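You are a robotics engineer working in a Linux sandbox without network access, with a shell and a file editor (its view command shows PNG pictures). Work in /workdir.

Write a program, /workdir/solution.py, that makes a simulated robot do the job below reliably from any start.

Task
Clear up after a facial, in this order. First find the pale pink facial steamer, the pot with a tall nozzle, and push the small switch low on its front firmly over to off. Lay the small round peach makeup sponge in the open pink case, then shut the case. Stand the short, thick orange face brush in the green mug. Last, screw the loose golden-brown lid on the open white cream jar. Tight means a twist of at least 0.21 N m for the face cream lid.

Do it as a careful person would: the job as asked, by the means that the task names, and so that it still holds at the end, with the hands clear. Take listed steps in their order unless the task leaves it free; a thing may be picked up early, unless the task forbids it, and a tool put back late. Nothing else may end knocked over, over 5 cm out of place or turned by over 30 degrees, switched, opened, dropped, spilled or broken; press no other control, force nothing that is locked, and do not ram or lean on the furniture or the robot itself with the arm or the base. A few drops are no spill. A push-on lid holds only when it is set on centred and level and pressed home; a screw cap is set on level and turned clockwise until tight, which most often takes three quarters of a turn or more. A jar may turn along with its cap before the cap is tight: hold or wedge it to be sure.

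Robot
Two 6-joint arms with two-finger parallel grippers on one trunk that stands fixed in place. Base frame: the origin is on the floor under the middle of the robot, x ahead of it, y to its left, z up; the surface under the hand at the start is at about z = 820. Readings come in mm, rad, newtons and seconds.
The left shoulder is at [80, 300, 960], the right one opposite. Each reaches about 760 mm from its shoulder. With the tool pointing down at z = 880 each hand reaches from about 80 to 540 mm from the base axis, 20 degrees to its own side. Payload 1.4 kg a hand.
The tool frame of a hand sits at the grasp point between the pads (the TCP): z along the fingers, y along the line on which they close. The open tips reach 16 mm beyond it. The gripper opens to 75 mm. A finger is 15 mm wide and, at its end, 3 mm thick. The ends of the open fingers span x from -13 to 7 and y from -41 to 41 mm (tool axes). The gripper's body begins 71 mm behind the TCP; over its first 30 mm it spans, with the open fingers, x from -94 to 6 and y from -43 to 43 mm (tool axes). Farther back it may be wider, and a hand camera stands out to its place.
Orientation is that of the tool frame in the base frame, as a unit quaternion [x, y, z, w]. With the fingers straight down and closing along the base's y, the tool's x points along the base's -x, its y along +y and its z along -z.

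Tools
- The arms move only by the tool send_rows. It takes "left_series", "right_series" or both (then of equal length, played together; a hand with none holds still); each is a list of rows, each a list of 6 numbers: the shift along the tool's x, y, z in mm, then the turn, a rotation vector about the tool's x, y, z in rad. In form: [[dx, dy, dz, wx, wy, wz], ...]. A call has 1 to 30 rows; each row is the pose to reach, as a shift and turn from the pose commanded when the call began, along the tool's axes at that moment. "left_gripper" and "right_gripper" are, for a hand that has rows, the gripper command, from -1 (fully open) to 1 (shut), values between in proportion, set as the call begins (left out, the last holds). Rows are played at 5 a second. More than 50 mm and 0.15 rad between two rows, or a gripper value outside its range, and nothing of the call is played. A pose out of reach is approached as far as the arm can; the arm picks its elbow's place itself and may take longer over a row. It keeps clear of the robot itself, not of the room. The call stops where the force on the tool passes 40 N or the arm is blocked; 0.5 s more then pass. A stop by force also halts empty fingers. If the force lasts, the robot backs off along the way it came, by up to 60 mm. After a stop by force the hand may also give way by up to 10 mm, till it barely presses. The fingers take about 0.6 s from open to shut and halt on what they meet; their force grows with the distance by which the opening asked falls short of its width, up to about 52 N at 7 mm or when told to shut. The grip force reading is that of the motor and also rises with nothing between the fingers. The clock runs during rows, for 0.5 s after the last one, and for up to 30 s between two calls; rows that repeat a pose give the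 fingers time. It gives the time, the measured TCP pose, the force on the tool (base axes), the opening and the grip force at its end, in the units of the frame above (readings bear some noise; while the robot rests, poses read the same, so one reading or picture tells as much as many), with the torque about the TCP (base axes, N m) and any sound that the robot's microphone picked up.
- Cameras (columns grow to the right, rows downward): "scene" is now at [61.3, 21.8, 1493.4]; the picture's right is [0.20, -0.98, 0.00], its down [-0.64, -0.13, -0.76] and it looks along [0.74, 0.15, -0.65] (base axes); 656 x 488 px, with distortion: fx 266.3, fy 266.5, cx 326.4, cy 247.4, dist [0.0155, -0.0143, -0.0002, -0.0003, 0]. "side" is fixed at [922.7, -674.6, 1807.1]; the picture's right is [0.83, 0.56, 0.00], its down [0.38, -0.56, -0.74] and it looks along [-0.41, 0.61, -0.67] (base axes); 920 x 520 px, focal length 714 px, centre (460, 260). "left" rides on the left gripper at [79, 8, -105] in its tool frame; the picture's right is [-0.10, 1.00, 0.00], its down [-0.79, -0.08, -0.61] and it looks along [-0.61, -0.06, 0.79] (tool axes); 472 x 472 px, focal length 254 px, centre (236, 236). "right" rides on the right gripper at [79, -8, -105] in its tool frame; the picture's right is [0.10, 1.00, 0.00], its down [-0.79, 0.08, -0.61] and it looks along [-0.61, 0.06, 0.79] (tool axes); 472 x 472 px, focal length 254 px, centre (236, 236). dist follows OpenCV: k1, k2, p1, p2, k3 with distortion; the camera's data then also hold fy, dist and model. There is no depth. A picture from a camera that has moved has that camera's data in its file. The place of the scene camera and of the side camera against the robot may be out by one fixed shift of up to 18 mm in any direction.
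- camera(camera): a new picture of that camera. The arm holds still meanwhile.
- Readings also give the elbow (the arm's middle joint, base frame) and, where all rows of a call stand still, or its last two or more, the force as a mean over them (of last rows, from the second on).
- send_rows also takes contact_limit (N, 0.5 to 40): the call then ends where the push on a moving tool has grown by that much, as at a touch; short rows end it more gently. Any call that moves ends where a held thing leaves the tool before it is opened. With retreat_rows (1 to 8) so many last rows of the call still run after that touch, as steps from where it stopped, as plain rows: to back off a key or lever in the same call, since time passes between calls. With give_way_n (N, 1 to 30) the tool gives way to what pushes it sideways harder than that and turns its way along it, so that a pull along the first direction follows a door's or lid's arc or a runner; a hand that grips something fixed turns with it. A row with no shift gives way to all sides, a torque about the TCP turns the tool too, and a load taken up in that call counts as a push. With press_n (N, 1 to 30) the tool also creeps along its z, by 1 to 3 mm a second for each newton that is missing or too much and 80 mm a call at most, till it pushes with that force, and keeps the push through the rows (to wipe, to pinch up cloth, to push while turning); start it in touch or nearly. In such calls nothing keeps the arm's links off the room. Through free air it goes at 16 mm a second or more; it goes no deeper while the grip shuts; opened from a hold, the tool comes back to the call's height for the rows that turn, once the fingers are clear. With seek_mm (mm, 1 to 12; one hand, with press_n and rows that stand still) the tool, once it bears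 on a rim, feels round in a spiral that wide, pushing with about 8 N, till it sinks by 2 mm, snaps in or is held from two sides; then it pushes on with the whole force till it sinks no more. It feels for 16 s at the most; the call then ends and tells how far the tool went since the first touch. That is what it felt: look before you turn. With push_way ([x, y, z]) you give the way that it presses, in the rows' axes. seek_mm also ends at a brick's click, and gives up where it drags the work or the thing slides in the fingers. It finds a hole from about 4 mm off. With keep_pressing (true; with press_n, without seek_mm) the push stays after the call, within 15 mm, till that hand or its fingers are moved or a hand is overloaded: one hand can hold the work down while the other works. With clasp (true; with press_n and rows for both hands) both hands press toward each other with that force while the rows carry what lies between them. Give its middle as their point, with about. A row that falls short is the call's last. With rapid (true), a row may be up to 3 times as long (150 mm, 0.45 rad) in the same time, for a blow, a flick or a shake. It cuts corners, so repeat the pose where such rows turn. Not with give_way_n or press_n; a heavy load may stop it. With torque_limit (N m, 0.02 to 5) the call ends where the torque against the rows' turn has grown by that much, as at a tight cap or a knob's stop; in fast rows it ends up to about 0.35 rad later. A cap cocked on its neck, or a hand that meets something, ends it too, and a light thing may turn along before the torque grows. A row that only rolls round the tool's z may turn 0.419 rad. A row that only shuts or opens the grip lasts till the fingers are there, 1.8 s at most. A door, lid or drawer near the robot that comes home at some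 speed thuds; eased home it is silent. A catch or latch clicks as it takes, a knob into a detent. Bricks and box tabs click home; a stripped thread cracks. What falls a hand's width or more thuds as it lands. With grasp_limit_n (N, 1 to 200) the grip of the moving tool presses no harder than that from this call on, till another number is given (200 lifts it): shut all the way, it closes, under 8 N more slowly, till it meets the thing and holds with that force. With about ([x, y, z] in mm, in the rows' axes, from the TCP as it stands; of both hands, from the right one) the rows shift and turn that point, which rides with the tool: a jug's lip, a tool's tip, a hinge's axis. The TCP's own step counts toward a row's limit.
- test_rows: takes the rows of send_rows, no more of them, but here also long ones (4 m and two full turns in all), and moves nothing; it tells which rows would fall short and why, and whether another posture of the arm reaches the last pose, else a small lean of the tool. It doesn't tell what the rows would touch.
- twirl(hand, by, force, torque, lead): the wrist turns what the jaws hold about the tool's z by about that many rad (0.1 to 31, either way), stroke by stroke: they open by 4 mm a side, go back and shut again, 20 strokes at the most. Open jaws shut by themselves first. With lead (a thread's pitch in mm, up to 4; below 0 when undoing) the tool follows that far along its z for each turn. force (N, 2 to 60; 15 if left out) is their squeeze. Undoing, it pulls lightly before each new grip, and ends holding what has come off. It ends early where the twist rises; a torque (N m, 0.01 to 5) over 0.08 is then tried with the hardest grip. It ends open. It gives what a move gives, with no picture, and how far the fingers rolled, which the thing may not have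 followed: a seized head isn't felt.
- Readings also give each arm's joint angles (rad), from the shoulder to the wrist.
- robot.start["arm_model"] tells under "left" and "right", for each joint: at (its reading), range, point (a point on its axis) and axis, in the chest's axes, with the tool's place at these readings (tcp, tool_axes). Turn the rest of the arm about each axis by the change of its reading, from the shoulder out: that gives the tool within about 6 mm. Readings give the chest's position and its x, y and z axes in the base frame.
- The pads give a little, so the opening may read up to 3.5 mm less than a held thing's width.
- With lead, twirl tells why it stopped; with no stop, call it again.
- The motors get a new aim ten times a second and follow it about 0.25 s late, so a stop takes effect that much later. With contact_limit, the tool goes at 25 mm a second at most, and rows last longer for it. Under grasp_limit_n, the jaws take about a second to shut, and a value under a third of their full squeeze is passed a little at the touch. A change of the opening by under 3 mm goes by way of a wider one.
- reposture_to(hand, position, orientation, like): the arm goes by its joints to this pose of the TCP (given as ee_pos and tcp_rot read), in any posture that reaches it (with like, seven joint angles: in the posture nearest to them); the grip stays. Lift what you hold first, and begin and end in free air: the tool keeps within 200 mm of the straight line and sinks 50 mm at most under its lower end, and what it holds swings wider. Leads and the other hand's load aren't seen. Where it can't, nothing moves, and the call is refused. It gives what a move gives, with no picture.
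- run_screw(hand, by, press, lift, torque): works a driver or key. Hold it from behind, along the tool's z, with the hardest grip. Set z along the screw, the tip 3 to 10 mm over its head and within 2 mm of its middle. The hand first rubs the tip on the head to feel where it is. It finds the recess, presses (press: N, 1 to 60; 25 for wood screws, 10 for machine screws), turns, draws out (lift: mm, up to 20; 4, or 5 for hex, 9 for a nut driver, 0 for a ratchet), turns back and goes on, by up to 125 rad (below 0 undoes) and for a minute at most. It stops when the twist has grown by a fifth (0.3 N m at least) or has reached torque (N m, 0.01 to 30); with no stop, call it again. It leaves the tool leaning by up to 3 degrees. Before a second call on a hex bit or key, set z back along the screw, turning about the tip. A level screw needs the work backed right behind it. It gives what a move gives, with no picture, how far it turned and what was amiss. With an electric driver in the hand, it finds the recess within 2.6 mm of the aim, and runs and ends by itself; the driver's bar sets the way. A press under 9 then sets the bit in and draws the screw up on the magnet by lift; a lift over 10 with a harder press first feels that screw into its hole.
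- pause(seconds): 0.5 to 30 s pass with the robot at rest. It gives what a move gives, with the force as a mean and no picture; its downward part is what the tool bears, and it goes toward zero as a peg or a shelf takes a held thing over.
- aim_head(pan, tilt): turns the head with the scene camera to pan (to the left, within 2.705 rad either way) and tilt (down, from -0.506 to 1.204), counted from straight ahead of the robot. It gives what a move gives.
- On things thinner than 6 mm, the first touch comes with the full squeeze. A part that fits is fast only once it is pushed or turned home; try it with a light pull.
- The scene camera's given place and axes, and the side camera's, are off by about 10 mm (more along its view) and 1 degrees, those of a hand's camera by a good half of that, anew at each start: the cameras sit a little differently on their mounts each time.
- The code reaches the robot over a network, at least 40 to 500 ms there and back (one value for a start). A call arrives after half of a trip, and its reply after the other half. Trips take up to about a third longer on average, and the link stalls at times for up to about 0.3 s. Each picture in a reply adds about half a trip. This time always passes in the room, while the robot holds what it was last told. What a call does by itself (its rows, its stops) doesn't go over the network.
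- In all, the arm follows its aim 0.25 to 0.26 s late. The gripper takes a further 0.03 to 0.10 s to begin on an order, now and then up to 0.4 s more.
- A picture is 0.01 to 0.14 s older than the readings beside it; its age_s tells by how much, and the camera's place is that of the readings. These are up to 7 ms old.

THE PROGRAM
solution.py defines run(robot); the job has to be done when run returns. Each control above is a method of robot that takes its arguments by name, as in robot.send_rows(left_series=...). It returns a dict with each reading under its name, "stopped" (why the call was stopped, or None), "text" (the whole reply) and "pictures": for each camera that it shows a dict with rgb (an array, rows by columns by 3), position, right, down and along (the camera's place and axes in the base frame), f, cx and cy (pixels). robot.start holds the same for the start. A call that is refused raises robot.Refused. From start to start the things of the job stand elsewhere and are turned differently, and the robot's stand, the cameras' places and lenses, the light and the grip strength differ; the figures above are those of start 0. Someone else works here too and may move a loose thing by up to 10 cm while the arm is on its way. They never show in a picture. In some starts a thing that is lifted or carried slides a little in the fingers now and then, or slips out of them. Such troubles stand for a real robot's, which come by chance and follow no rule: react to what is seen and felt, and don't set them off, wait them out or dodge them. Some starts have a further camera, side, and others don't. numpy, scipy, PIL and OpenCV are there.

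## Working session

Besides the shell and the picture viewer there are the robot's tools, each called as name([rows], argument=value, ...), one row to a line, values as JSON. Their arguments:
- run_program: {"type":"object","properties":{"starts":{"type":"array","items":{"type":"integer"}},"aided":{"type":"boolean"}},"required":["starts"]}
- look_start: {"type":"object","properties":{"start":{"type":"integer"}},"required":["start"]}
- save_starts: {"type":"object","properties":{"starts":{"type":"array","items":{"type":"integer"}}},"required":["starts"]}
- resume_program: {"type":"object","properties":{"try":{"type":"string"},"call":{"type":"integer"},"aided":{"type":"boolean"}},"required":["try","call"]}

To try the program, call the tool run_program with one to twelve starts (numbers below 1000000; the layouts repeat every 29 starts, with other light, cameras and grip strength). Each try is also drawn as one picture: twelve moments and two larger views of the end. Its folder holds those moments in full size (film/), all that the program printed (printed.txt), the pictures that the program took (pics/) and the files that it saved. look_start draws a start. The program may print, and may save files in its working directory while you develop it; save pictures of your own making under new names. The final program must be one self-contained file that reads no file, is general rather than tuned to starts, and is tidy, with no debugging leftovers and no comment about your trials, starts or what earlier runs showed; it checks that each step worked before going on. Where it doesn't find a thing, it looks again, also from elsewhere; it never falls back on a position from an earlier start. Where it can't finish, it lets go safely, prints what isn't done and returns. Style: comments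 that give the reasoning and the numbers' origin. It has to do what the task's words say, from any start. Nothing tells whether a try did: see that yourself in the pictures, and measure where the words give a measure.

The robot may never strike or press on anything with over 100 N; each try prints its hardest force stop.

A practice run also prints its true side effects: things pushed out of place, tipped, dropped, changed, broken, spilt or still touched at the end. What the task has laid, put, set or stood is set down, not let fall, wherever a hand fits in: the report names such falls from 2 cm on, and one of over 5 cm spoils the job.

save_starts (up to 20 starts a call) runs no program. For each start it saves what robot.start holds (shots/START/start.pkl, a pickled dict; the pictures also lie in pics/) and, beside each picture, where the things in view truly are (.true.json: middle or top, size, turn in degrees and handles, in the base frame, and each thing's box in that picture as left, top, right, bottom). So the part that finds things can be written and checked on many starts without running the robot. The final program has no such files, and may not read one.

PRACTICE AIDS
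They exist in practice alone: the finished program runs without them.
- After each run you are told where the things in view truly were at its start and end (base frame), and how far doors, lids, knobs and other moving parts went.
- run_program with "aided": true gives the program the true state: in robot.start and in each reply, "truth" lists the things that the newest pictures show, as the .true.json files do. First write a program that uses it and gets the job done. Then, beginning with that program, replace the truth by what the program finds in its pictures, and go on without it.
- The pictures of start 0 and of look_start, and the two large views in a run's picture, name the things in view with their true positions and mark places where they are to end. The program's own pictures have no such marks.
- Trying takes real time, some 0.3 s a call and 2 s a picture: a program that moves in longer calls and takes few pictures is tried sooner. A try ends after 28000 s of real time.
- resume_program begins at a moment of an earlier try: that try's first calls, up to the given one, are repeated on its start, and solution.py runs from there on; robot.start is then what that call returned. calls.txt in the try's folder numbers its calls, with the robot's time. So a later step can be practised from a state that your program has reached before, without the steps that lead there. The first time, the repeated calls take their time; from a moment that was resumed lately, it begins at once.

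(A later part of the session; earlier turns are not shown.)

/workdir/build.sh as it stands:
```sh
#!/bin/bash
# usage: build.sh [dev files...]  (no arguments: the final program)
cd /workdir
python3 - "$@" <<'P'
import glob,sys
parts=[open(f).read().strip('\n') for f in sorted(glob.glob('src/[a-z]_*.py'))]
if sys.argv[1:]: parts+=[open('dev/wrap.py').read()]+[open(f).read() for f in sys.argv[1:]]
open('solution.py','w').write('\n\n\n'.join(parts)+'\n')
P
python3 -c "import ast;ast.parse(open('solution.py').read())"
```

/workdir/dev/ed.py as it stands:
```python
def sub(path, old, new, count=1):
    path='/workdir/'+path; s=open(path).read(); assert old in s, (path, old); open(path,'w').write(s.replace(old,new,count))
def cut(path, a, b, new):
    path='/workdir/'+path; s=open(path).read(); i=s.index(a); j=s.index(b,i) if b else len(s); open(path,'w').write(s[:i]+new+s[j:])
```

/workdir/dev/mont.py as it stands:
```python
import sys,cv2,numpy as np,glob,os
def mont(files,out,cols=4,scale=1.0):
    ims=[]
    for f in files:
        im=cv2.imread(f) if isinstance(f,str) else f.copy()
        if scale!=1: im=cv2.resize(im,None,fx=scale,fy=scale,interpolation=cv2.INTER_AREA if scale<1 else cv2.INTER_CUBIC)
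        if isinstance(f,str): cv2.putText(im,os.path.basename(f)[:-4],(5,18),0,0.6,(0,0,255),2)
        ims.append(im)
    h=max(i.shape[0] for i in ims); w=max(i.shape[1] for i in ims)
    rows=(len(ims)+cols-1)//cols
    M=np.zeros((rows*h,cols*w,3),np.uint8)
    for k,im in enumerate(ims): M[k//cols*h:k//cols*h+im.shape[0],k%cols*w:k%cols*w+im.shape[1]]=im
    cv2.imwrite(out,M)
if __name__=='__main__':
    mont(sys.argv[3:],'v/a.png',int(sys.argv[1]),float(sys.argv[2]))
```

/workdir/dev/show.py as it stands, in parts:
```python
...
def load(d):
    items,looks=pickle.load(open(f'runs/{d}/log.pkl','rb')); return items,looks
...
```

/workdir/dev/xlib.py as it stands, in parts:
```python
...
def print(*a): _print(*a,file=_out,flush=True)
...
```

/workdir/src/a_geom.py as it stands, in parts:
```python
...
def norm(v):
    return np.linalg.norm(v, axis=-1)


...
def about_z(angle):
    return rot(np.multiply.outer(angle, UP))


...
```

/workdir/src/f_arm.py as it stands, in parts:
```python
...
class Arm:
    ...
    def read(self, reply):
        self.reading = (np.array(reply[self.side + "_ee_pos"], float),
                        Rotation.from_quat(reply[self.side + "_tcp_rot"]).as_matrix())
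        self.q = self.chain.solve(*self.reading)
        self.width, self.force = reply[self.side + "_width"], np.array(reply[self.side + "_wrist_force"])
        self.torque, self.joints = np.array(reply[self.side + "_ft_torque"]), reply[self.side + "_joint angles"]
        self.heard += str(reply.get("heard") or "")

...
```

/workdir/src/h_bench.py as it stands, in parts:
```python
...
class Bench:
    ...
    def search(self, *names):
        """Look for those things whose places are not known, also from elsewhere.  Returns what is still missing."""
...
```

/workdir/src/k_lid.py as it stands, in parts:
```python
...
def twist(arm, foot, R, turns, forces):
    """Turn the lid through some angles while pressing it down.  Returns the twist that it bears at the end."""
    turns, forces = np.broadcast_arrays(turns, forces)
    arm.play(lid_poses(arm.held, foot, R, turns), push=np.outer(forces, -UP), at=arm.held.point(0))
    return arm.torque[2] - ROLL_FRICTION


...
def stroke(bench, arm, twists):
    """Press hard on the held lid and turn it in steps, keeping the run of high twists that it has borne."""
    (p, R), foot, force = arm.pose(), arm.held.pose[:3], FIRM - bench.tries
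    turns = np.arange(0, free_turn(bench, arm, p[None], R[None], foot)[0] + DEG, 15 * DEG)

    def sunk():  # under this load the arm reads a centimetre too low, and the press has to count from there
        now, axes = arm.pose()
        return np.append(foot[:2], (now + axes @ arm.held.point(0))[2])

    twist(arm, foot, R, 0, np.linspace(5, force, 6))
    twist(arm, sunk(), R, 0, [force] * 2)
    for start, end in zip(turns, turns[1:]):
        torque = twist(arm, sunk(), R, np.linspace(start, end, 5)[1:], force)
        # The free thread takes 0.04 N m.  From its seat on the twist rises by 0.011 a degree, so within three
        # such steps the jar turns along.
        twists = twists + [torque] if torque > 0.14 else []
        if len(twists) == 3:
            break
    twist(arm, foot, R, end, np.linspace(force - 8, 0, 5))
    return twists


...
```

View /workdir/v/a.png

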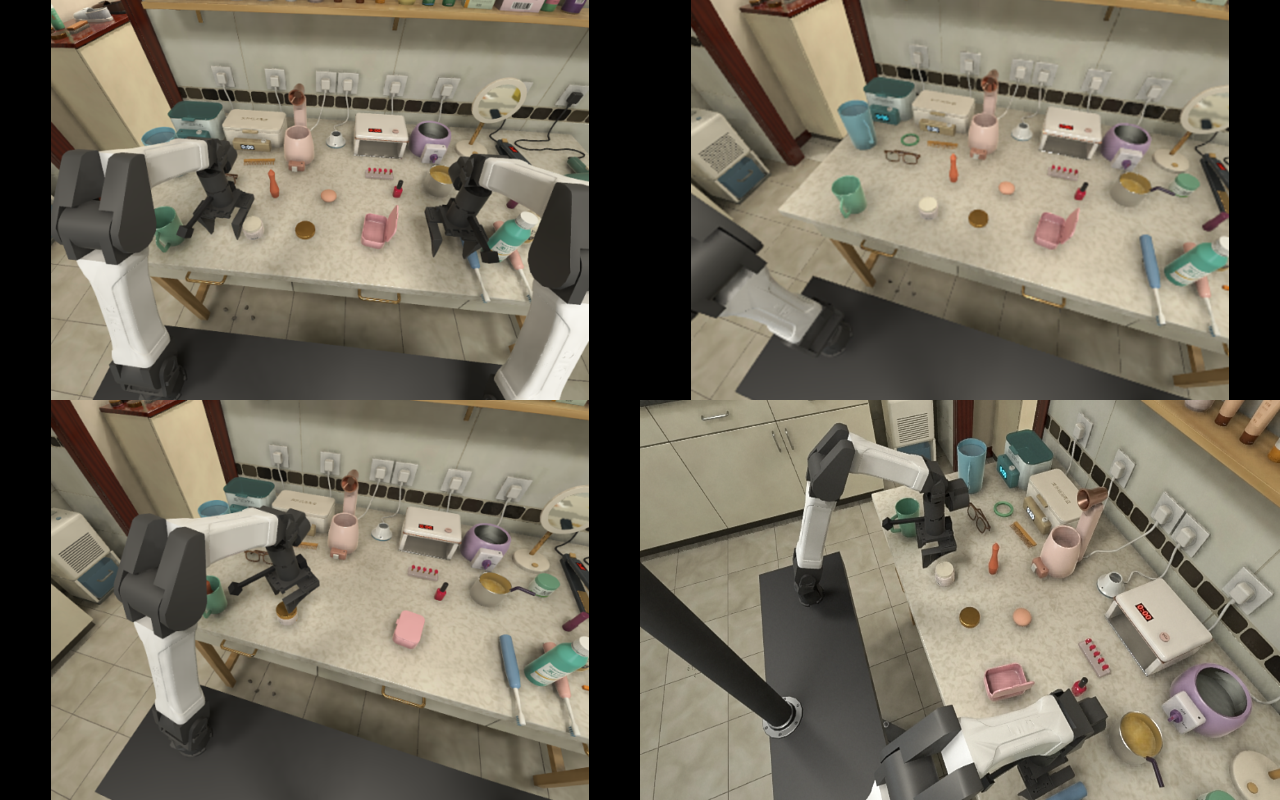

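```bash
cd /workdir && cp solution.py dev/solution_026.py && cat > solution.py <<'P'
def run(robot):
    for _ in range(13):
        robot.pause(seconds=30)
P
ls -d runs/*start2 runs/*start31 runs/*start60 runs/*start89 2>/dev/null
```

```text
runs/015_start2
runs/018_start2
runs/019_start2
```

run_program(starts=[205])

```text
start 205: the program ran to its end; ended at 399 s after 13 calls; force stops 0; side effects: none; picture: runs/027_start205/film.png
truly, at the start (base frame, mm): steamer switch middle [726.0, 165.0, 836.0], turned to 9.0 degrees (shut -9.0, open 9.0); makeup sponge middle [610.0, 30.0, 834.0]; travel soap case top [480.0, -116.0, 823.0], turned 171.0 degrees; travel soap case lid middle [474.0, -156.0, 892.0], turned to 100.0 degrees (shut 0.0, open 140.0); silicone face brush middle [602.0, 211.0, 879.0], turned 157.0 degrees; mint mug top [406.0, 471.0, 824.0], turned -166.0 degrees; face cream jar middle [449.0, 242.0, 843.0], turned 109.0 degrees; electric toothbrush middle [419.0, -380.0, 840.0], turned -90.0 degrees; mouthwash bottle middle [450.0, -450.0, 904.0], turned -90.0 degrees; tooth mug middle [391.0, 467.0, 869.0], turned -166.0 degrees; mouthwash cap middle [450.0, -450.0, 982.0], turned -90.0 degrees; travel soap case middle [480.0, -116.0, 838.0], turned 171.0 degrees; electric toothbrush middle [429.0, -495.0, 840.0], turned -90.0 degrees; face cream lid middle [470.0, 90.0, 826.0], turned -90.0 degrees; nail polish cap middle [650.0, -200.0, 858.0], turned -90.0 degrees; folded glasses middle [650.0, 420.0, 841.0], turned -85.0 degrees
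truly, at the end (base frame, mm): steamer switch middle [726.0, 165.0, 836.0], turned to 9.0 degrees (shut -9.0, open 9.0); makeup sponge middle [610.0, 30.0, 834.0]; travel soap case top [480.0, -116.0, 823.0], turned 171.0 degrees; travel soap case lid middle [474.0, -156.0, 892.0], turned to 100.0 degrees (shut 0.0, open 140.0); silicone face brush middle [602.0, 211.0, 879.0], turned 157.0 degrees; mint mug top [406.0, 471.0, 824.0], turned -166.0 degrees; face cream jar middle [449.0, 242.0, 843.0], turned 109.0 degrees; electric toothbrush middle [419.0, -380.0, 840.0], turned -90.0 degrees; mouthwash bottle middle [450.0, -450.0, 904.0], turned -90.0 degrees; tooth mug middle [391.0, 467.0, 869.0], turned -166.0 degrees; mouthwash cap middle [450.0, -450.0, 982.0], turned -90.0 degrees; travel soap case middle [480.0, -116.0, 838.0], turned 171.0 degrees; electric toothbrush middle [429.0, -495.0, 840.0], turned -90.0 degrees; face cream lid middle [470.0, 90.0, 826.0], turned -90.0 degrees; nail polish cap middle [650.0, -200.0, 858.0], turned -90.0 degrees; folded glasses middle [650.0, 420.0, 841.0], turned -85.0 degrees
truly, parts that move: steamer switch turns from -9 (shut) to 9 (open) degrees: 9 at the start, 9 to 9 on the way, 9 at the end; travel soap case lid turns from 0 (shut) to 140 (open) degrees: 100 at the start, 100 to 100 on the way, 100 at the end
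```

```bash
cd /workdir && cat > solution.py <<'P'
def run(robot):
    pass
P
sed -n '1,20p;68,88p' runs/026_start205/calls.txt | cut -c1-150
```

```text
1 2.1 s send_rows
2 4.3 s send_rows
3 5.6 s aim_head
4 7.5 s send_rows
5 12.1 s send_rows
6 14.0 s send_rows
7 18.5 s send_rows
8 18.7 s camera
9 25.2 s send_rows
10 28.0 s send_rows
11 28.2 s camera
12 31.9 s send_rows
13 32.1 s camera
14 35.0 s send_rows
15 35.2 s camera
16 39.3 s send_rows
17 39.5 s camera
18 43.7 s send_rows
19 43.9 s camera
20 50.4 s send_rows
68 127.0 s send_rows
69 129.8 s send_rows
70 130.0 s camera
71 134.9 s send_rows
72 139.4 s send_rows
73 143.9 s send_rows
74 146.7 s send_rows
75 146.9 s camera
76 150.0 s send_rows
77 150.2 s camera
78 151.9 s send_rows
79 152.1 s camera
80 154.1 s send_rows
81 157.8 s send_rows
82 159.8 s send_rows
83 162.9 s send_rows
84 163.2 s camera
85 166.8 s send_rows
86 171.3 s send_rows
87 175.8 s send_rows
88 179.5 s send_rows
```

resume_program(try="026_start205", call=90)

```text
start 205: the program ran to its end; ended at 182 s after 0 calls; force stops 0; side effects: none; picture: runs/028_start205/film.png
truly, at the start (base frame, mm): steamer switch middle [726.0, 165.0, 836.0], turned to 9.0 degrees (shut -9.0, open 9.0); makeup sponge middle [610.0, 30.0, 834.0]; travel soap case top [480.0, -116.0, 823.0], turned 171.0 degrees; travel soap case lid middle [474.0, -156.0, 892.0], turned to 100.0 degrees (shut 0.0, open 140.0); silicone face brush middle [602.0, 211.0, 879.0], turned 157.0 degrees; mint mug top [406.0, 471.0, 824.0], turned -166.0 degrees; face cream jar middle [449.0, 242.0, 843.0], turned 109.0 degrees; electric toothbrush middle [419.0, -380.0, 840.0], turned -90.0 degrees; mouthwash bottle middle [450.0, -450.0, 904.0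], turned -90.0 degrees; tooth mug middle [391.0, 467.0, 869.0], turned -166.0 degrees; mouthwash cap middle [450.0, -450.0, 982.0], turned -90.0 degrees; travel soap case middle [480.0, -116.0, 838.0], turned 171.0 degrees; electric toothbrush middle [429.0, -495.0, 840.0], turned -90.0 degrees; face cream lid middle [470.0, 90.0, 826.0], turned -90.0 degrees; nail polish cap middle [650.0, -200.0, 858.0], turned -90.0 degrees; folded glasses middle [650.0, 420.0, 841.0], turned -85.0 degrees
truly, at the end (base frame, mm): steamer switch middle [726.0, 165.0, 836.0], turned to -9.0 degrees (shut -9.0, open 9.0); makeup sponge middle [483.0, -115.0, 838.0]; travel soap case top [482.0, -113.0, 823.0], turned 172.0 degrees; travel soap case lid middle [482.0, -113.0, 859.0], turned to -0.0 degrees (shut 0.0, open 140.0); silicone face brush middle [602.0, 211.0, 879.0], turned 157.0 degrees; mint mug top [406.0, 471.0, 824.0], turned -166.0 degrees; face cream jar middle [449.0, 242.0, 843.0], turned 109.0 degrees; face cream lid middle [470.0, 90.0, 826.0], turned -90.0 degrees; comb middle [765.0, 310.0, 822.0], turned -82.0 degrees; folded glasses middle [650.0, 420.0, 841.0], turned -85.0 degrees; facial steamer middle [814.0, 160.0, 927.0], turned -90.0 degrees; UV start key middle [842.0, 305.0, 865.0], slid to -0.0 (shut 0.0, open 3.0); steamer nozzle middle [856.0, 160.0, 1056.0], turned to -0.0 degrees (shut 0.0, open 45.0); jade bangle middle [755.0, 440.0, 825.0], turned -90.0 degrees; tooth mug middle [391.0, 467.0, 869.0], turned -166.0 degrees; left bench drawer middle [560.0, 396.0, 669.0], slid to 0.0 (shut 0.0, open 400.0)
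truly, parts that move: steamer switch turns from -9 (shut) to 9 (open) degrees: 9 at the start, -9 to 9 on the way, -9 at the end; travel soap case lid turns from 0 (shut) to 140 (open) degrees: 100 at the start, -0 to 100 on the way, -0 at the end; left bench drawer slides from 0 (shut) to 400 (open) mm: 0 at the start, 0 to 0 on the way, 0 at the end; UV start key slides from 0 (shut) to 3 (open) mm: -0 at the start, -0 to -0 on the way, -0 at the end; steamer nozzle turns from 0 (shut) to 45 (open) degrees: -0 at the start, -0 to -0 on the way, -0 at the end; middle bench drawer slides from 0 (shut) to 400 (open) mm: 0 at the start, 0 to 0 on the way, 0 at the end
```

resume_program(try="026_start205", call=196)

```text
start 205: the program ran to its end; ended at 363 s after 0 calls; force stops 0; side effects: cab jar1 was pushed out of place; picture: runs/029_start205/film.png
truly, at the start (base frame, mm): steamer switch middle [726.0, 165.0, 836.0], turned to 9.0 degrees (shut -9.0, open 9.0); makeup sponge middle [610.0, 30.0, 834.0]; travel soap case top [480.0, -116.0, 823.0], turned 171.0 degrees; travel soap case lid middle [474.0, -156.0, 892.0], turned to 100.0 degrees (shut 0.0, open 140.0); silicone face brush middle [602.0, 211.0, 879.0], turned 157.0 degrees; mint mug top [406.0, 471.0, 824.0], turned -166.0 degrees; face cream jar middle [449.0, 242.0, 843.0], turned 109.0 degrees; electric toothbrush middle [419.0, -380.0, 840.0], turned -90.0 degrees; mouthwash bottle middle [450.0, -450.0, 904.0], turned -90.0 degrees; tooth mug middle [391.0, 467.0, 869.0], turned -166.0 degrees; mouthwash cap middle [450.0, -450.0, 982.0], turned -90.0 degrees; travel soap case middle [480.0, -116.0, 838.0], turned 171.0 degrees; electric toothbrush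 middle [429.0, -495.0, 840.0], turned -90.0 degrees; face cream lid middle [470.0, 90.0, 826.0], turned -90.0 degrees; nail polish cap middle [650.0, -200.0, 858.0], turned -90.0 degrees; folded glasses middle [650.0, 420.0, 841.0], turned -85.0 degrees
truly, at the end (base frame, mm): steamer switch middle [726.0, 165.0, 836.0], turned to -9.0 degrees (shut -9.0, open 9.0); travel soap case top [482.0, -113.0, 823.0], turned 172.0 degrees; travel soap case lid middle [482.0, -113.0, 859.0], turned to -0.0 degrees (shut 0.0, open 140.0); silicone face brush middle [405.0, 468.0, 883.0], turned -153.0 degrees; mint mug top [406.0, 471.0, 824.0], turned -166.0 degrees; face cream jar middle [429.0, 239.0, 843.0], turned 51.0 degrees; face cream lid middle [429.0, 239.0, 864.0], turned 51.0 degrees; tooth mug middle [391.0, 467.0, 869.0], turned -166.0 degrees; folded glasses middle [650.0, 420.0, 841.0], turned -85.0 degrees; left bench drawer middle [560.0, 396.0, 669.0], slid to 0.0 (shut 0.0, open 400.0); comb middle [765.0, 310.0, 822.0], turned -82.0 degrees; mouthwash cap middle [450.0, -450.0, 982.0], turned -90.0 degrees; travel soap case middle [482.0, -113.0, 838.0], turned 172.0 degrees; mouthwash bottle middle [450.0, -450.0, 904.0], turned -90.0 degrees; jade bangle middle [755.0, 440.0, 825.0], turned -90.0 degrees; hand soap pump middle [509.0, -550.0, 975.0], slid to -0.0 (shut 0.0, open 12.0)
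truly, parts that move: steamer switch turns from -9 (shut) to 9 (open) degrees: 9 at the start, -9 to 9 on the way, -9 at the end; travel soap case lid turns from 0 (shut) to 140 (open) degrees: 100 at the start, -0 to 100 on the way, -0 at the end; UV start key slides from 0 (shut) to 3 (open) mm: -0 at the start, -0 to -0 on the way, -0 at the end; steamer nozzle turns from 0 (shut) to 45 (open) degrees: -0 at the start, -0 to -0 on the way, -0 at the end; left bench drawer slides from 0 (shut) to 400 (open) mm: 0 at the start, 0 to 0 on the way, 0 at the end; middle bench drawer slides from 0 (shut) to 400 (open) mm: 0 at the start, 0 to 0 on the way, 0 at the end; hand soap pump slides from 0 (shut) to 12 (open) mm: -0 at the start, -0 to -0 on the way, -0 at the end
```

resume_program(try="026_start205", call=138)

```text
start 205: the program ran to its end; ended at 267 s after 0 calls; force stops 0; side effects: none; picture: runs/030_start205/film.png
truly, at the start (base frame, mm): steamer switch middle [726.0, 165.0, 836.0], turned to 9.0 degrees (shut -9.0, open 9.0); makeup sponge middle [610.0, 30.0, 834.0]; travel soap case top [480.0, -116.0, 823.0], turned 171.0 degrees; travel soap case lid middle [474.0, -156.0, 892.0], turned to 100.0 degrees (shut 0.0, open 140.0); silicone face brush middle [602.0, 211.0, 879.0], turned 157.0 degrees; mint mug top [406.0, 471.0, 824.0], turned -166.0 degrees; face cream jar middle [449.0, 242.0, 843.0], turned 109.0 degrees; electric toothbrush middle [419.0, -380.0, 840.0], turned -90.0 degrees; mouthwash bottle middle [450.0, -450.0, 904.0], turned -90.0 degrees; tooth mug middle [391.0, 467.0, 869.0], turned -166.0 degrees; mouthwash cap middle [450.0, -450.0, 982.0], turned -90.0 degrees; travel soap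 case middle [480.0, -116.0, 838.0], turned 171.0 degrees; electric toothbrush middle [429.0, -495.0, 840.0], turned -90.0 degrees; face cream lid middle [470.0, 90.0, 826.0], turned -90.0 degrees; nail polish cap middle [650.0, -200.0, 858.0], turned -90.0 degrees; folded glasses middle [650.0, 420.0, 841.0], turned -85.0 degrees
truly, at the end (base frame, mm): steamer switch middle [726.0, 165.0, 836.0], turned to -9.0 degrees (shut -9.0, open 9.0); travel soap case top [482.0, -113.0, 823.0], turned 172.0 degrees; travel soap case lid middle [482.0, -113.0, 859.0], turned to -0.0 degrees (shut 0.0, open 140.0); silicone face brush middle [405.0, 468.0, 883.0], turned -153.0 degrees; mint mug top [406.0, 471.0, 824.0], turned -166.0 degrees; face cream jar middle [456.0, 240.0, 843.0], turned 104.0 degrees; face cream lid middle [456.0, 240.0, 864.0], turned 168.0 degrees; tooth mug middle [391.0, 467.0, 869.0], turned -166.0 degrees; folded glasses middle [650.0, 420.0, 841.0], turned -85.0 degrees; left bench drawer middle [560.0, 396.0, 669.0], slid to 0.0 (shut 0.0, open 400.0); comb middle [765.0, 310.0, 822.0], turned -82.0 degrees; jade bangle middle [755.0, 440.0, 825.0], turned -90.0 degrees; travel soap case middle [482.0, -113.0, 838.0], turned 172.0 degrees; mouthwash cap middle [450.0, -450.0, 982.0], turned -90.0 degrees; facial steamer middle [814.0, 160.0, 927.0], turned -90.0 degrees; UV start key middle [842.0, 305.0, 865.0], slid to -0.0 (shut 0.0, open 3.0)
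truly, parts that move: steamer switch turns from -9 (shut) to 9 (open) degrees: 9 at the start, -9 to 9 on the way, -9 at the end; travel soap case lid turns from 0 (shut) to 140 (open) degrees: 100 at the start, -0 to 100 on the way, -0 at the end; UV start key slides from 0 (shut) to 3 (open) mm: -0 at the start, -0 to -0 on the way, -0 at the end; steamer nozzle turns from 0 (shut) to 45 (open) degrees: -0 at the start, -0 to -0 on the way, -0 at the end; left bench drawer slides from 0 (shut) to 400 (open) mm: 0 at the start, 0 to 0 on the way, 0 at the end; middle bench drawer slides from 0 (shut) to 400 (open) mm: 0 at the start, 0 to 0 on the way, 0 at the end
```

```bash
cd /workdir && cat > solution.py <<'P'
def run(robot):
    for _ in range(4):
        robot.pause(seconds=30)
P
```

```text
(no output)
```

resume_program(try="026_start205", call=138)

```text
start 205: the program ran to its end; ended at 390 s after 4 calls; force stops 0; side effects: none; picture: runs/031_start205/film.png
truly, at the start (base frame, mm): steamer switch middle [726.0, 165.0, 836.0], turned to 9.0 degrees (shut -9.0, open 9.0); makeup sponge middle [610.0, 30.0, 834.0]; travel soap case top [480.0, -116.0, 823.0], turned 171.0 degrees; travel soap case lid middle [474.0, -156.0, 892.0], turned to 100.0 degrees (shut 0.0, open 140.0); silicone face brush middle [602.0, 211.0, 879.0], turned 157.0 degrees; mint mug top [406.0, 471.0, 824.0], turned -166.0 degrees; face cream jar middle [449.0, 242.0, 843.0], turned 109.0 degrees; electric toothbrush middle [419.0, -380.0, 840.0], turned -90.0 degrees; mouthwash bottle middle [450.0, -450.0, 904.0], turned -90.0 degrees; tooth mug middle [391.0, 467.0, 869.0], turned -166.0 degrees; mouthwash cap middle [450.0, -450.0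, 982.0], turned -90.0 degrees; travel soap case middle [480.0, -116.0, 838.0], turned 171.0 degrees; electric toothbrush middle [429.0, -495.0, 840.0], turned -90.0 degrees; face cream lid middle [470.0, 90.0, 826.0], turned -90.0 degrees; nail polish cap middle [650.0, -200.0, 858.0], turned -90.0 degrees; folded glasses middle [650.0, 420.0, 841.0], turned -85.0 degrees
truly, at the end (base frame, mm): steamer switch middle [726.0, 165.0, 836.0], turned to -9.0 degrees (shut -9.0, open 9.0); travel soap case top [482.0, -113.0, 823.0], turned 172.0 degrees; travel soap case lid middle [482.0, -113.0, 859.0], turned to -0.0 degrees (shut 0.0, open 140.0); silicone face brush middle [405.0, 468.0, 883.0], turned -153.0 degrees; mint mug top [406.0, 471.0, 824.0], turned -166.0 degrees; face cream jar middle [456.0, 240.0, 843.0], turned 104.0 degrees; face cream lid middle [456.0, 240.0, 864.0], turned 168.0 degrees; tooth mug middle [391.0, 467.0, 869.0], turned -166.0 degrees; folded glasses middle [650.0, 420.0, 841.0], turned -85.0 degrees; left bench drawer middle [560.0, 396.0, 669.0], slid to 0.0 (shut 0.0, open 400.0); comb middle [765.0, 310.0, 822.0], turned -82.0 degrees; jade bangle middle [755.0, 440.0, 825.0], turned -90.0 degrees; mouthwash cap middle [450.0, -450.0, 982.0], turned -90.0 degrees; travel soap case middle [482.0, -113.0, 838.0], turned 172.0 degrees; facial steamer middle [814.0, 160.0, 927.0], turned -90.0 degrees; UV start key middle [842.0, 305.0, 865.0], slid to -0.0 (shut 0.0, open 3.0)
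truly, parts that move: steamer switch turns from -9 (shut) to 9 (open) degrees: 9 at the start, -9 to 9 on the way, -9 at the end; travel soap case lid turns from 0 (shut) to 140 (open) degrees: 100 at the start, -0 to 100 on the way, -0 at the end; left bench drawer slides from 0 (shut) to 400 (open) mm: 0 at the start, 0 to 0 on the way, 0 at the end; UV start key slides from 0 (shut) to 3 (open) mm: -0 at the start, -0 to -0 on the way, -0 at the end
```

```bash
cd /workdir && cat > solution.py <<'P'
def run(robot):
    pass
P
sed -n '100,150p' runs/026_start205/out.txt | sed 's/gap \[[^]]*\]//' | cut -c1-170
```

```text
#138 travel left [438.5 242.9 920.5] q [ -9.  64.  72. -18.  -0.  -1.] lean 10
#140 look left ('lid',) lid:0.97/1.00/0.8 switch:0.82/0.82/0.1
#142 settle 2x [441.7 241.7 895.6] err [0.1 0.9 0.3] [-0.2  0.1  0.2] F [-2.9  0.   0.1]
#143 look left ('lid',) lid:0.98/1.00/0.3 switch:0.69/0.62/0.1
#144 settle 1x [443.4 241.2 882.1] err [-0.   0.5  0.1] [-0.   0.1  0. ] F [-0.1 -0.3  1.2]
#145 settle 1x [444.2 241.1 875.4] err [-0.5  0.3  0.1] [-0.   0.1 -0.1] F [-0.1 -0.8  2.2]
#147 lid None [424.2 236.6 857.9] F [ 6.6 -0.5  0.9] Tz -0.08 w 57.7  [(433, 238, 865, 171, 1), (433, 238, 844, 108, 1)] 63
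#148 lid None [422.5 236.3 857.9] F [ 5.4 -0.3  0.4] Tz 0.01 w 57.7  [(431, 238, 865, 170, 1), (432, 238, 844, 108, 1)] 62
#148 settle 2x [415.8 237.2 875.3] err [ 2.8 -0.2  0.6] [-0.  -0.8  0. ] F [ 5.9 -0.2  0.4]
#151 look left ('lid',) lid:0.97/1.00/1.7 switch:0.67/0.59/0.0
#151 travel left [414.9 238.4 919.4] q [-10.  69.  79. -20.  -0.  -0.] lean 10
#153 look left ('lid',) lid:0.97/1.00/0.1 switch:0.78/0.75/0.0
#156 settle 3x [417.8 237.9 894.7] err [-0.1  0.5 -0.1] [ 0.   0.2 -0.3] F [ 3.6 -1.6  0.3]
#157 look left ('lid',) lid:0.98/1.00/0.2
#158 settle 1x [419.3 237.8 881.4] err [-1.   0.3 -0.5] [ 0.2  0.1 -0.1] F [-1.3  0.3  0.5]
#163 settle 5x [420.1 237.6 874.7] err [-0.3 -0.1 -1.2] [-0.1  0.   0.1] F [ 0.3  0.4 -2. ]
#165 lid 36.0 [417.4 238.2 846.7] F [ 1.7 -0.4 30.2] Tz -0.03 w 57.3  [(430, 238, 864, 170, 0), (430, 238, 843, 107, 0)] 63
#166 lid 36.0 [417.6 238.6 846.3] F [ 3.3 -0.5 35.5] Tz 0.01 w 57.3  [(430, 238, 864, 170, 0), (430, 238, 843, 107, 0)] 63
#167 lid 36.0 [417.1 237.7 846. ] F [ 1.  -0.2 34.9] Tz 0.09 w 57.3  [(430, 238, 864, 156, 0), (430, 238, 843, 107, 0)] 49
#168 lid 36.0 [417.1 237.5 845.8] F [-0.6 -0.2 35.3] Tz 0.04 w 57.3  [(430, 238, 864, 141, 0), (430, 238, 843, 107, 0)] 34
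#169 lid 36.0 [417.2 237.1 845.6] F [-2.1  0.  35.6] Tz 0.11 w 57.3  [(430, 238, 864, 127, 0), (430, 238, 843, 107, 0)] 20
#170 lid 36.0 [417.2 237.1 845.6] F [-0.1 -0.9 35.5] Tz 0.31 w 57.3  [(430, 238, 864, 113, 0), (430, 238, 843, 106, 0)] 7
#171 lid 36.0 [416.8 236.  845.5] F [-1.9 -0.6 34.3] Tz 0.25 w 57.3  [(430, 237, 864, 98, 0), (430, 237, 843, 98, 0)] 0
#172 lid 36.0 [416.  236.1 845.4] F [-4.4 -0.5 33.9] Tz 0.32 w 57.3  [(429, 237, 864, 83, 0), (429, 237, 843, 83, 0)] 0
#173 lid 0.0 [421.1 236.3 855.8] F [ 0.3  0.1 -0.4] Tz 0.01 w 57.3  [(430, 238, 864, 81, 0), (429, 238, 844, 81, 0)] 0
#176 look left ('lid',) lid:0.97/0.95/2.4
#176 travel left [413.  239.8 919.6] q [-10.  70.  80. -20.  -0.  -0.] lean 10
#178 look left ('lid',) lid:0.97/1.00/1.0 switch:0.79/0.75/0.1
#180 settle 2x [415.9 238.5 894.6] err [ 0.7  0.1 -0.4] [-0.  -0.   0.2] F [0.4 1.4 2. ]
#181 look left ('lid',) lid:0.98/1.00/0.2
#182 settle 1x [417.5 238.2 881. ] err [-0.3  0.1 -0.3] [-0.  -0.1  0.1] F [ 0.2 -0.2  0.8]
#187 settle 5x [418.2 238.  874.3] err [ 0.6 -0.2  0.4] [-0.  0.  0.] F [ 4.4  0.  -0.2]
#189 lid 36.0 [416.4 239.  846.5] F [ 1.4 -0.2 30.7] Tz -0.02 w 60.1  [(429, 238, 864, 80, 0), (429, 238, 843, 80, 0)] 0
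#190 lid 36.0 [416.7 239.2 846.1] F [ 3.6 -1.  36. ] Tz 0.01 w 60.1  [(429, 238, 864, 80, 0), (429, 238, 843, 80, 0)] 0
#191 lid 36.0 [415.2 237.4 845.7] F [-0.3 -1.1 35. ] Tz 0.35 w 60.1  [(428, 238, 864, 68, 0), (428, 238, 843, 68, 0)] 0
#192 lid 36.0 [415.6 237.6 845.8] F [-1.7 -0.5 35.9] Tz 0.35 w 60.1  [(428, 238, 864, 53, 0), (428, 238, 843, 53, 0)] 0
#193 lid 0.0 [420.7 237.8 855.8] F [-3.   0.5 -0.1] Tz 0.07 w 60.1  [(429, 239, 864, 51, 0), (429, 239, 843, 51, 0)] 0
#196 look left ('lid',) lid:0.97/1.00/1.6
    tighten -> 0.3
cpu 18.267158697
```

resume_program(try="026_start205", call=176)

```text
start 205: the program ran to its end; ended at 330 s after 0 calls; force stops 0; side effects: none; picture: runs/032_start205/film.png
truly, at the start (base frame, mm): steamer switch middle [726.0, 165.0, 836.0], turned to 9.0 degrees (shut -9.0, open 9.0); makeup sponge middle [610.0, 30.0, 834.0]; travel soap case top [480.0, -116.0, 823.0], turned 171.0 degrees; travel soap case lid middle [474.0, -156.0, 892.0], turned to 100.0 degrees (shut 0.0, open 140.0); silicone face brush middle [602.0, 211.0, 879.0], turned 157.0 degrees; mint mug top [406.0, 471.0, 824.0], turned -166.0 degrees; face cream jar middle [449.0, 242.0, 843.0], turned 109.0 degrees; electric toothbrush middle [419.0, -380.0, 840.0], turned -90.0 degrees; mouthwash bottle middle [450.0, -450.0, 904.0], turned -90.0 degrees; tooth mug middle [391.0, 467.0, 869.0], turned -166.0 degrees; mouthwash cap middle [450.0, -450.0, 982.0], turned -90.0 degrees; travel soap case middle [480.0, -116.0, 838.0], turned 171.0 degrees; electric toothbrush middle [429.0, -495.0, 840.0], turned -90.0 degrees; face cream lid middle [470.0, 90.0, 826.0], turned -90.0 degrees; nail polish cap middle [650.0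, -200.0, 858.0], turned -90.0 degrees; folded glasses middle [650.0, 420.0, 841.0], turned -85.0 degrees
truly, at the end (base frame, mm): steamer switch middle [726.0, 165.0, 836.0], turned to -9.0 degrees (shut -9.0, open 9.0); travel soap case top [482.0, -113.0, 823.0], turned 172.0 degrees; travel soap case lid middle [482.0, -113.0, 859.0], turned to -0.0 degrees (shut 0.0, open 140.0); silicone face brush middle [405.0, 468.0, 883.0], turned -153.0 degrees; mint mug top [406.0, 471.0, 824.0], turned -166.0 degrees; face cream jar middle [431.0, 240.0, 843.0], turned 80.0 degrees; face cream lid middle [431.0, 240.0, 864.0], turned 79.0 degrees; tooth mug middle [391.0, 467.0, 869.0], turned -166.0 degrees; folded glasses middle [650.0, 420.0, 841.0], turned -85.0 degrees; left bench drawer middle [560.0, 396.0, 669.0], slid to 0.0 (shut 0.0, open 400.0); comb middle [765.0, 310.0, 822.0], turned -82.0 degrees; mouthwash cap middle [450.0, -450.0, 982.0], turned -90.0 degrees; travel soap case middle [482.0, -113.0, 838.0], turned 172.0 degrees; jade bangle middle [755.0, 440.0, 825.0], turned -90.0 degrees; mouthwash bottle middle [450.0, -450.0, 904.0], turned -90.0 degrees; facial steamer middle [814.0, 160.0, 927.0], turned -90.0 degrees
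truly, parts that move: steamer switch turns from -9 (shut) to 9 (open) degrees: 9 at the start, -9 to 9 on the way, -9 at the end; travel soap case lid turns from 0 (shut) to 140 (open) degrees: 100 at the start, -0 to 100 on the way, -0 at the end; left bench drawer slides from 0 (shut) to 400 (open) mm: 0 at the start, 0 to 0 on the way, 0 at the end; UV start key slides from 0 (shut) to 3 (open) mm: -0 at the start, -0 to -0 on the way, -0 at the end
```

```bash
cd /workdir && cat > solution.py <<'P'
def run(robot):
    robot.send_rows(left_series=[[0, 0, -20 * k, 0, 0, 0] for k in (1, 2, 3)])
    for _ in range(11):
        robot.send_rows(left_series=[[0, 0, -(15 - abs(k - 14)) * 1.0 * (k < 29), 0, 0, 0] for k in range(30)])
P
```

```text
(no output)
```

resume_program(try="026_start205", call=176)

```text
start 205: the program ran to its end; ended at 405 s after 12 calls; force stops 0; side effects: none; picture: runs/033_start205/film.png
truly, at the start (base frame, mm): steamer switch middle [726.0, 165.0, 836.0], turned to 9.0 degrees (shut -9.0, open 9.0); makeup sponge middle [610.0, 30.0, 834.0]; travel soap case top [480.0, -116.0, 823.0], turned 171.0 degrees; travel soap case lid middle [474.0, -156.0, 892.0], turned to 100.0 degrees (shut 0.0, open 140.0); silicone face brush middle [602.0, 211.0, 879.0], turned 157.0 degrees; mint mug top [406.0, 471.0, 824.0], turned -166.0 degrees; face cream jar middle [449.0, 242.0, 843.0], turned 109.0 degrees; electric toothbrush middle [419.0, -380.0, 840.0], turned -90.0 degrees; mouthwash bottle middle [450.0, -450.0, 904.0], turned -90.0 degrees; tooth mug middle [391.0, 467.0, 869.0], turned -166.0 degrees; mouthwash cap middle [450.0, -450.0, 982.0], turned -90.0 degrees; travel soap case middle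 [480.0, -116.0, 838.0], turned 171.0 degrees; electric toothbrush middle [429.0, -495.0, 840.0], turned -90.0 degrees; face cream lid middle [470.0, 90.0, 826.0], turned -90.0 degrees; nail polish cap middle [650.0, -200.0, 858.0], turned -90.0 degrees; folded glasses middle [650.0, 420.0, 841.0], turned -85.0 degrees
truly, at the end (base frame, mm): steamer switch middle [726.0, 165.0, 836.0], turned to -9.0 degrees (shut -9.0, open 9.0); travel soap case top [482.0, -113.0, 823.0], turned 172.0 degrees; travel soap case lid middle [482.0, -113.0, 859.0], turned to -0.0 degrees (shut 0.0, open 140.0); silicone face brush middle [405.0, 468.0, 883.0], turned -153.0 degrees; mint mug top [406.0, 471.0, 824.0], turned -166.0 degrees; face cream jar middle [431.0, 240.0, 843.0], turned 80.0 degrees; face cream lid middle [431.0, 240.0, 864.0], turned 79.0 degrees; tooth mug middle [391.0, 467.0, 869.0], turned -166.0 degrees; folded glasses middle [650.0, 420.0, 841.0], turned -85.0 degrees; left bench drawer middle [560.0, 396.0, 669.0], slid to 0.0 (shut 0.0, open 400.0); mouthwash cap middle [450.0, -450.0, 982.0], turned -90.0 degrees; comb middle [765.0, 310.0, 822.0], turned -82.0 degrees; mouthwash bottle middle [450.0, -450.0, 904.0], turned -90.0 degrees; jade bangle middle [755.0, 440.0, 825.0], turned -90.0 degrees; travel soap case middle [482.0, -113.0, 838.0], turned 172.0 degrees; toothbrush middle [450.0, -651.0, 827.0], turned -90.0 degrees
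truly, parts that move: steamer switch turns from -9 (shut) to 9 (open) degrees: 9 at the start, -9 to 9 on the way, -9 at the end; travel soap case lid turns from 0 (shut) to 140 (open) degrees: 100 at the start, -0 to 100 on the way, -0 at the end; left bench drawer slides from 0 (shut) to 400 (open) mm: 0 at the start, 0 to 0 on the way, 0 at the end
```

```bash
cd /workdir
cat > dev/disp.py <<'P'
import glob,sys,pickle,numpy as np
for d in sorted(sum([glob.glob(f'runs/{p}_*') for p in sys.argv[1:]],[])):
    items,_=pickle.load(open(d+'/log.pkl','rb')); first={};last={}
    for nm,k,r in items:
        for t in r.get('truth',[]):
            if 'centre' in t and t['name'] in('face cream jar','travel soap case','tooth mug'):
                first.setdefault(t['name'],t); last[t['name']]=t
    print(d[5:],*[f"{n[-4:]} {np.linalg.norm(np.subtract(last[n]['centre'],first[n]['centre'])[:2]):3.0f} {(last[n]['yaw']-first[n]['yaw']+180)%360-180:4.0f} |" for n in sorted(first)])
P
python3 dev/disp.py 023 024 025 026; python3 - <<'P'
import re,glob,collections,numpy as np
S=collections.defaultdict(list)
for d in sorted(glob.glob('runs/02[456]_*')):
    run=0;last=None;j0=None;first=None
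    for l in open(d+'/out.txt'):
        m=re.match(r'#\d+ lid (\S+) .* Tz (\S+) .*\((-?\d+), (-?\d+), (\d+), (-?\d+), \S+\)\] (\d+)$',l.strip())
        if not m: continue
        j=int(m[6]); 
        if j0 is None: j0=j
        if m[1]=='36.0':
            if first is None: first=j; S['seat'].append((j0-j+180)%360-180)
            hi=float(m[2])-.05>.14
            if hi: run+=1
            if last is not None: S[min(run,4) if hi else 0].append((last-j+180)%360-180)
        elif m[1]=='0.0' and first is not None: S['rel'].append((last-j+180)%360-180)
        last=j
for k,v in S.items(): print(k,len(v),np.mean(v).round(1),np.percentile(v,[0,10,50,90,100]))
P
```

```text
023_start19  jar   0    0 |  mug   0    0 | case   0    0 |
023_start29  jar   0    0 |  mug   0    0 | case   0    0 |
023_start30  jar   0    0 |  mug   0    0 | case   0    0 |
023_start37  jar   0    0 |  mug   0    0 | case   0    0 |
023_start4  jar   0    0 |  mug   0    0 | case   0    0 |
023_start44  jar   0    0 |  mug   0    0 | case   0    0 |
023_start45  jar   0    0 |  mug   0    0 | case   0    0 |
023_start56  jar   0    0 |  mug   0    0 | case   0    0 |
024_start19  jar   6  -22 |  mug   0    0 | case   2    0 |
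024_start45  jar   6  -26 |  mug   0    0 | case  16    3 |
024_start71  jar   3  -76 |  mug   0    0 | case  16   -3 |
024_start72  jar   4  -31 |  mug   0    0 | case   5    1 |
024_start75  jar   5  -78 |  mug   0    0 | case   3    0 |
024_start76  jar   4  -34 |  mug   0    0 | case   4   -1 |
025_start109  jar   5  -23 |  mug   0   -1 | case   4    0 |
025_start23  jar   3  -31 |  mug   0    0 | case  13    1 |
025_start78  jar   5  -20 |  mug   0    0 | case   5    1 |
025_start79  jar  12  -29 |  mug   0    0 | case   1    0 |
025_start82  jar   9  -62 |  mug   0    0 | case   6    0 |
025_start83  jar   7  -50 |  mug   0    0 | case   4   -1 |
025_start84  jar  68  -14 |  mug   0    0 | case   4    0 |
025_start88  jar   3 -102 |  mug   1    0 | case   2    0 |
026_start200  jar   6  -29 |  mug   0    0 | case  28   -2 |
026_start201  jar   5  -15 |  mug   0    0 | case   4    0 |
026_start202  jar   3  -24 |  mug   0    0 | case  24    4 |
026_start203  jar  14  -65 |  mug   0    0 | case   1    0 |
026_start204  jar  74  -56 |  mug   0    0 | case   3   -1 |
026_start205  jar  20  -58 |  mug   0    0 | case   4    1 |
026_start206  jar   3  -92 |  mug   0    0 | case   7    1 |
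026_start207  jar   1  -44 |  mug   0    0 | case   6   -1 |
026_start208  jar   7  -53 |  mug   0    0 | case   1   -1 |
026_start209  jar   6  -56 |  mug   0    0 | case   7   -1 |
026_start210  jar   1  -23 |  mug   0    0 | case   2    0 |
026_start211  jar   2  -20 |  mug   0    0 | case   7   -1 |
seat 26 2.8 [-4.  -0.5  2.   7.  10. ]
0 188 0.4 [-1.  0.  0.  1. 15.]
1 26 1.9 [ 0.  0.  1.  5. 12.]
2 26 7.6 [ 2.   2.   8.5 12.  15. ]
3 26 13.2 [ 9.  10.5 13.  15.  16. ]
rel 41 2.3 [1. 2. 2. 3. 3.]
4 21 12.3 [ 4.  8. 13. 15. 15.]
```

```bash
cd /workdir && python3 - <<'P'
import sys; sys.path.insert(0,'dev')
from ed import *
sub('src/k_lid.py','''    twist(arm, sunk(), R, 0, [force] * 2)
''','''    twist(arm, sunk(), R, 0, [force] * 2)
    along = 0.0
''')
sub('src/k_lid.py','''        # The free thread takes 0.04 N m.  From its seat on the twist rises by 0.011 a degree, so within three
        # such steps the jar turns along.
        twists = twists + [torque] if torque > 0.14 else []
''','''        # The free thread takes 0.04 N m.  From its seat on the twist rises by 0.011 a degree, so the jar begins
        # to turn along in the second such step, and does so all through the third.
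        twists = twists + [torque] if torque > 0.14 else []
        along += (end - start) * (len(twists) > 1)
''')
sub('src/k_lid.py','''    twist(arm, foot, R, end, np.linspace(force - 8, 0, 5))
''','''    twist(arm, foot, R, end, np.linspace(force - 8, 2, 5))
    twist(arm, foot, R, np.linspace(end, end - along, 7), 2)  # hardly pressed, the jar follows the lid back
''')
P
cat > dev/case.py <<'P'
from lib import *
import glob
for d in sorted(sum([glob.glob(f'runs/{p}*') for p in sys.argv[1:]],[])):
    items,looks=pickle.load(open(d+'/log.pkl','rb')); txt=open(d+'/out.txt').read()
    import re
    a=int(re.search(r'shut_case #(\d+)',txt)[1]); b=int(re.search(r'stand_brush #(\d+)',txt)[1])
    c0=None;row=[]
    for n,(nm,k,r) in enumerate(items[:b+1]):
        T={t['name']:t for t in r.get('truth',[])}
        if 'travel soap case' not in T: continue
        c=np.array(T['travel soap case']['centre']); 
        if c0 is None: c0=c; last=(0,100)
        now=(round(float(norm((c-c0)[:2]))),round(T['travel soap case lid']['now']) if 'travel soap case lid' in T else -1)
        if now!=last: row.append((n-a,*now)); last=now
        if nm=='send_rows' and len(k.get('left_series',k.get('right_series')))>13 and n>a and now[1]<90 and 'ax' not in locals():
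            side='left' if 'left_series' in k else 'right'; R=Rotation.from_quat(r[side+'_tcp_rot']).as_matrix(); A=about_z(np.radians(T['travel soap case']['yaw']))
            ax=(side,(A.T@R[:,2]).round(2),(A.T@R[:,0]).round(2))
    print(d[5:],row,locals().pop('ax',None)); globals().pop('ax',None)
P
cd dev && head -20 lib.py; cd .. ; ./build.sh; PYTHONPATH=dev python3 dev/case.py 024 025 026
```

```text
import pickle,sys,glob,json,time,os
sys.path.insert(0,'/workdir/dev'); sys.path.insert(0,'/workdir')
from mont import mont
for _f in sorted(glob.glob('/workdir/src/[a-y]_*.py')): exec(compile(open(_f).read(),_f,'exec'))
np.set_printoptions(suppress=True,precision=2,linewidth=200)
def poses_of(T):
    """true poses from a list of truth entries"""
    D={}
    for t in T: D[t['name']+('_top' if 'top' in t else '')]=t
    P={}
    for k,n in(('makeup sponge','sponge'),('silicone face brush','brush'),('face cream lid','lid'),('face cream jar','jar')):
        if k in D: P[n]=standing(*D[k]['centre'][:2])
    if 'tooth mug' in D: t=D['tooth mug']; P['mug']=standing(*(np.array(t['centre'])-17.5*heading(t['yaw']*DEG))[:2],t['yaw']*DEG)
    if 'mint mug_top' in D: P['mug']=standing(*D['mint mug_top']['top'][:2],D['mint mug_top']['yaw']*DEG)
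    if 'travel soap case lid' in D:
        t=D['travel soap case lid']; ax=np.array(t['axis']); yaw=math.atan2(-ax[1],-ax[0])
        c=np.array(t['pivot'])-34*heading(yaw+math.pi/2); P['case']=standing(c[0],c[1],yaw,t['now']*DEG)
    for k in('travel soap case','travel soap case_top'):
        if k in D and 'case' in P: t=D[k]; P['case'][:2]=t.get('centre',t.get('top'))[:2]
    if 'steamer switch' in D:Traceback (most recent call last):
  File "/workdir/dev/case.py", line 1, in <module>
    from lib import *
  File "/workdir/dev/lib.py", line 3, in <module>
    from mont import mont
  File "/workdir/dev/mont.py", line 1, in <module>
    import sys,cv2,numpy as np,glob,os
ModuleNotFoundError: No module named 'cv2'
```

```bash
cd /workdir && which -a python3 python; echo $PYTHONPATH; python3 dev/case.py 024 025 026
```

```text
/bin/python3
/bin/python
  File "/workdir/dev/case.py", line 11, in <module>
    c=np.array(T['travel soap case']['centre']);
               ~~~~~~~~~~~~~~~~~~~~~^^^^^^^^^^
KeyError: 'centre'
```

```bash
cd /workdir && sed -i "s/T={t\['name'\]:t for t in r.get('truth',\[\])}/T={t['name']:t for t in r.get('truth',[]) if 'top' not in t}/" dev/case.py && python3 dev/case.py 024 025 026 | sed 's/array//g'
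```

```text
024_start19 [(14, 2, 0)] ('right', ([-0.81, -0.28, -0.52]), ([ 0.53,  0.03, -0.85]))
024_start45 [(12, 16, 0)] ('left', ([ 0.82, -0.3 , -0.49]), ([-0.53, -0.07, -0.85]))
024_start71 [(-3, 4, 100), (11, 14, 0), (12, 16, 0)] ('left', ([ 0.21, -0.48, -0.85]), ([-0.97, -0.01, -0.24]))
024_start72 [(13, 4, 0), (14, 5, 0)] ('left', ([ 0.49, -0.5 , -0.71]), ([-0.85, -0.08, -0.52]))
024_start75 [(9, 3, 0)] ('left', ([ 0.73, -0.11, -0.68]), ([-0.65,  0.22, -0.73]))
024_start76 [(8, 4, 0)] ('right', ([-0.74, -0.21, -0.64]), ([ 0.66, -0.11, -0.74]))
025_start109 [(11, 4, 0)] ('right', ([-0.34, -0.57, -0.75]), ([ 0.93, -0.08, -0.36]))
025_start23 [(6, 12, 0), (7, 13, 0)] ('right', ([ 0.61, -0.31, -0.73]), ([-0.77, -0.05, -0.63]))
025_start78 [(9, 5, 0)] ('right', ([-0.09, -0.57, -0.82]), ([ 0.99,  0.03, -0.13]))
025_start79 [(14, 1, 0)] ('right', ([-0.79, -0.21, -0.57]), ([ 0.61, -0.18, -0.77]))
025_start82 [(7, 4, 0), (8, 6, 0)] ('left', ([ 0.09, -0.53, -0.84]), ([-0.99,  0.01, -0.11]))
025_start83 [(14, 3, 0), (15, 4, 0)] ('right', ([-0.08, -0.57, -0.82]), ([ 0.99,  0.06, -0.14]))
025_start84 [(14, 4, 0)] ('right', ([-0.21, -0.52, -0.83]), ([ 0.98, -0.08, -0.19]))
025_start88 [(8, 2, 0)] ('right', ([ 0.41, -0.58, -0.7 ]), ([-0.86, -0.01, -0.51]))
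026_start200 [(14, 28, 0)] ('right', ([-0.19, -0.52, -0.83]), ([ 0.98, -0.03, -0.21]))
026_start201 [(6, 3, 0), (7, 4, 0)] ('left', ([ 0.28, -0.51, -0.82]), ([-0.96, -0.05, -0.29]))
026_start202 [(6, 24, 0)] ('right', ([ 0.51, -0.57, -0.64]), ([-0.82, -0.09, -0.57]))
026_start203 [(12, 1, 0)] ('right', ([-0.51, -0.26, -0.82]), ([ 0.86, -0.07, -0.51]))
026_start204 [(7, 3, 0)] ('right', ([ 0.42, -0.58, -0.69]), ([-0.87, -0.02, -0.5 ]))
026_start205 [(11, 4, 0)] ('right', ([-0.27, -0.56, -0.79]), ([ 0.95, -0.02, -0.32]))
026_start206 [(-20, 1, 100), (-17, 4, 100), (-6, 8, 100), (-5, 9, 100), (-4, 11, 100), (7, 7, 0)] ('right', ([-0.48, -0.25, -0.84]), ([ 0.88, -0.14, -0.46]))
026_start207 [(14, 6, 0)] ('right', ([-0.27, -0.46, -0.84]), ([ 0.96, -0.13, -0.24]))
026_start208 [(11, 1, 0)] ('right', ([-0.38, -0.48, -0.79]), ([ 0.92, -0.12, -0.37]))
026_start209 [(13, 7, 0)] ('right', ([-0.14, -0.49, -0.86]), ([ 0.99, -0.1 , -0.11]))
026_start210 [(15, 2, 0)] ('right', ([-0.48, -0.52, -0.71]), ([ 0.84, -0.04, -0.54]))
026_start211 [(11, 7, 0)] ('right', ([-0.23, -0.49, -0.84]), ([ 0.97, -0.08, -0.22]))
```

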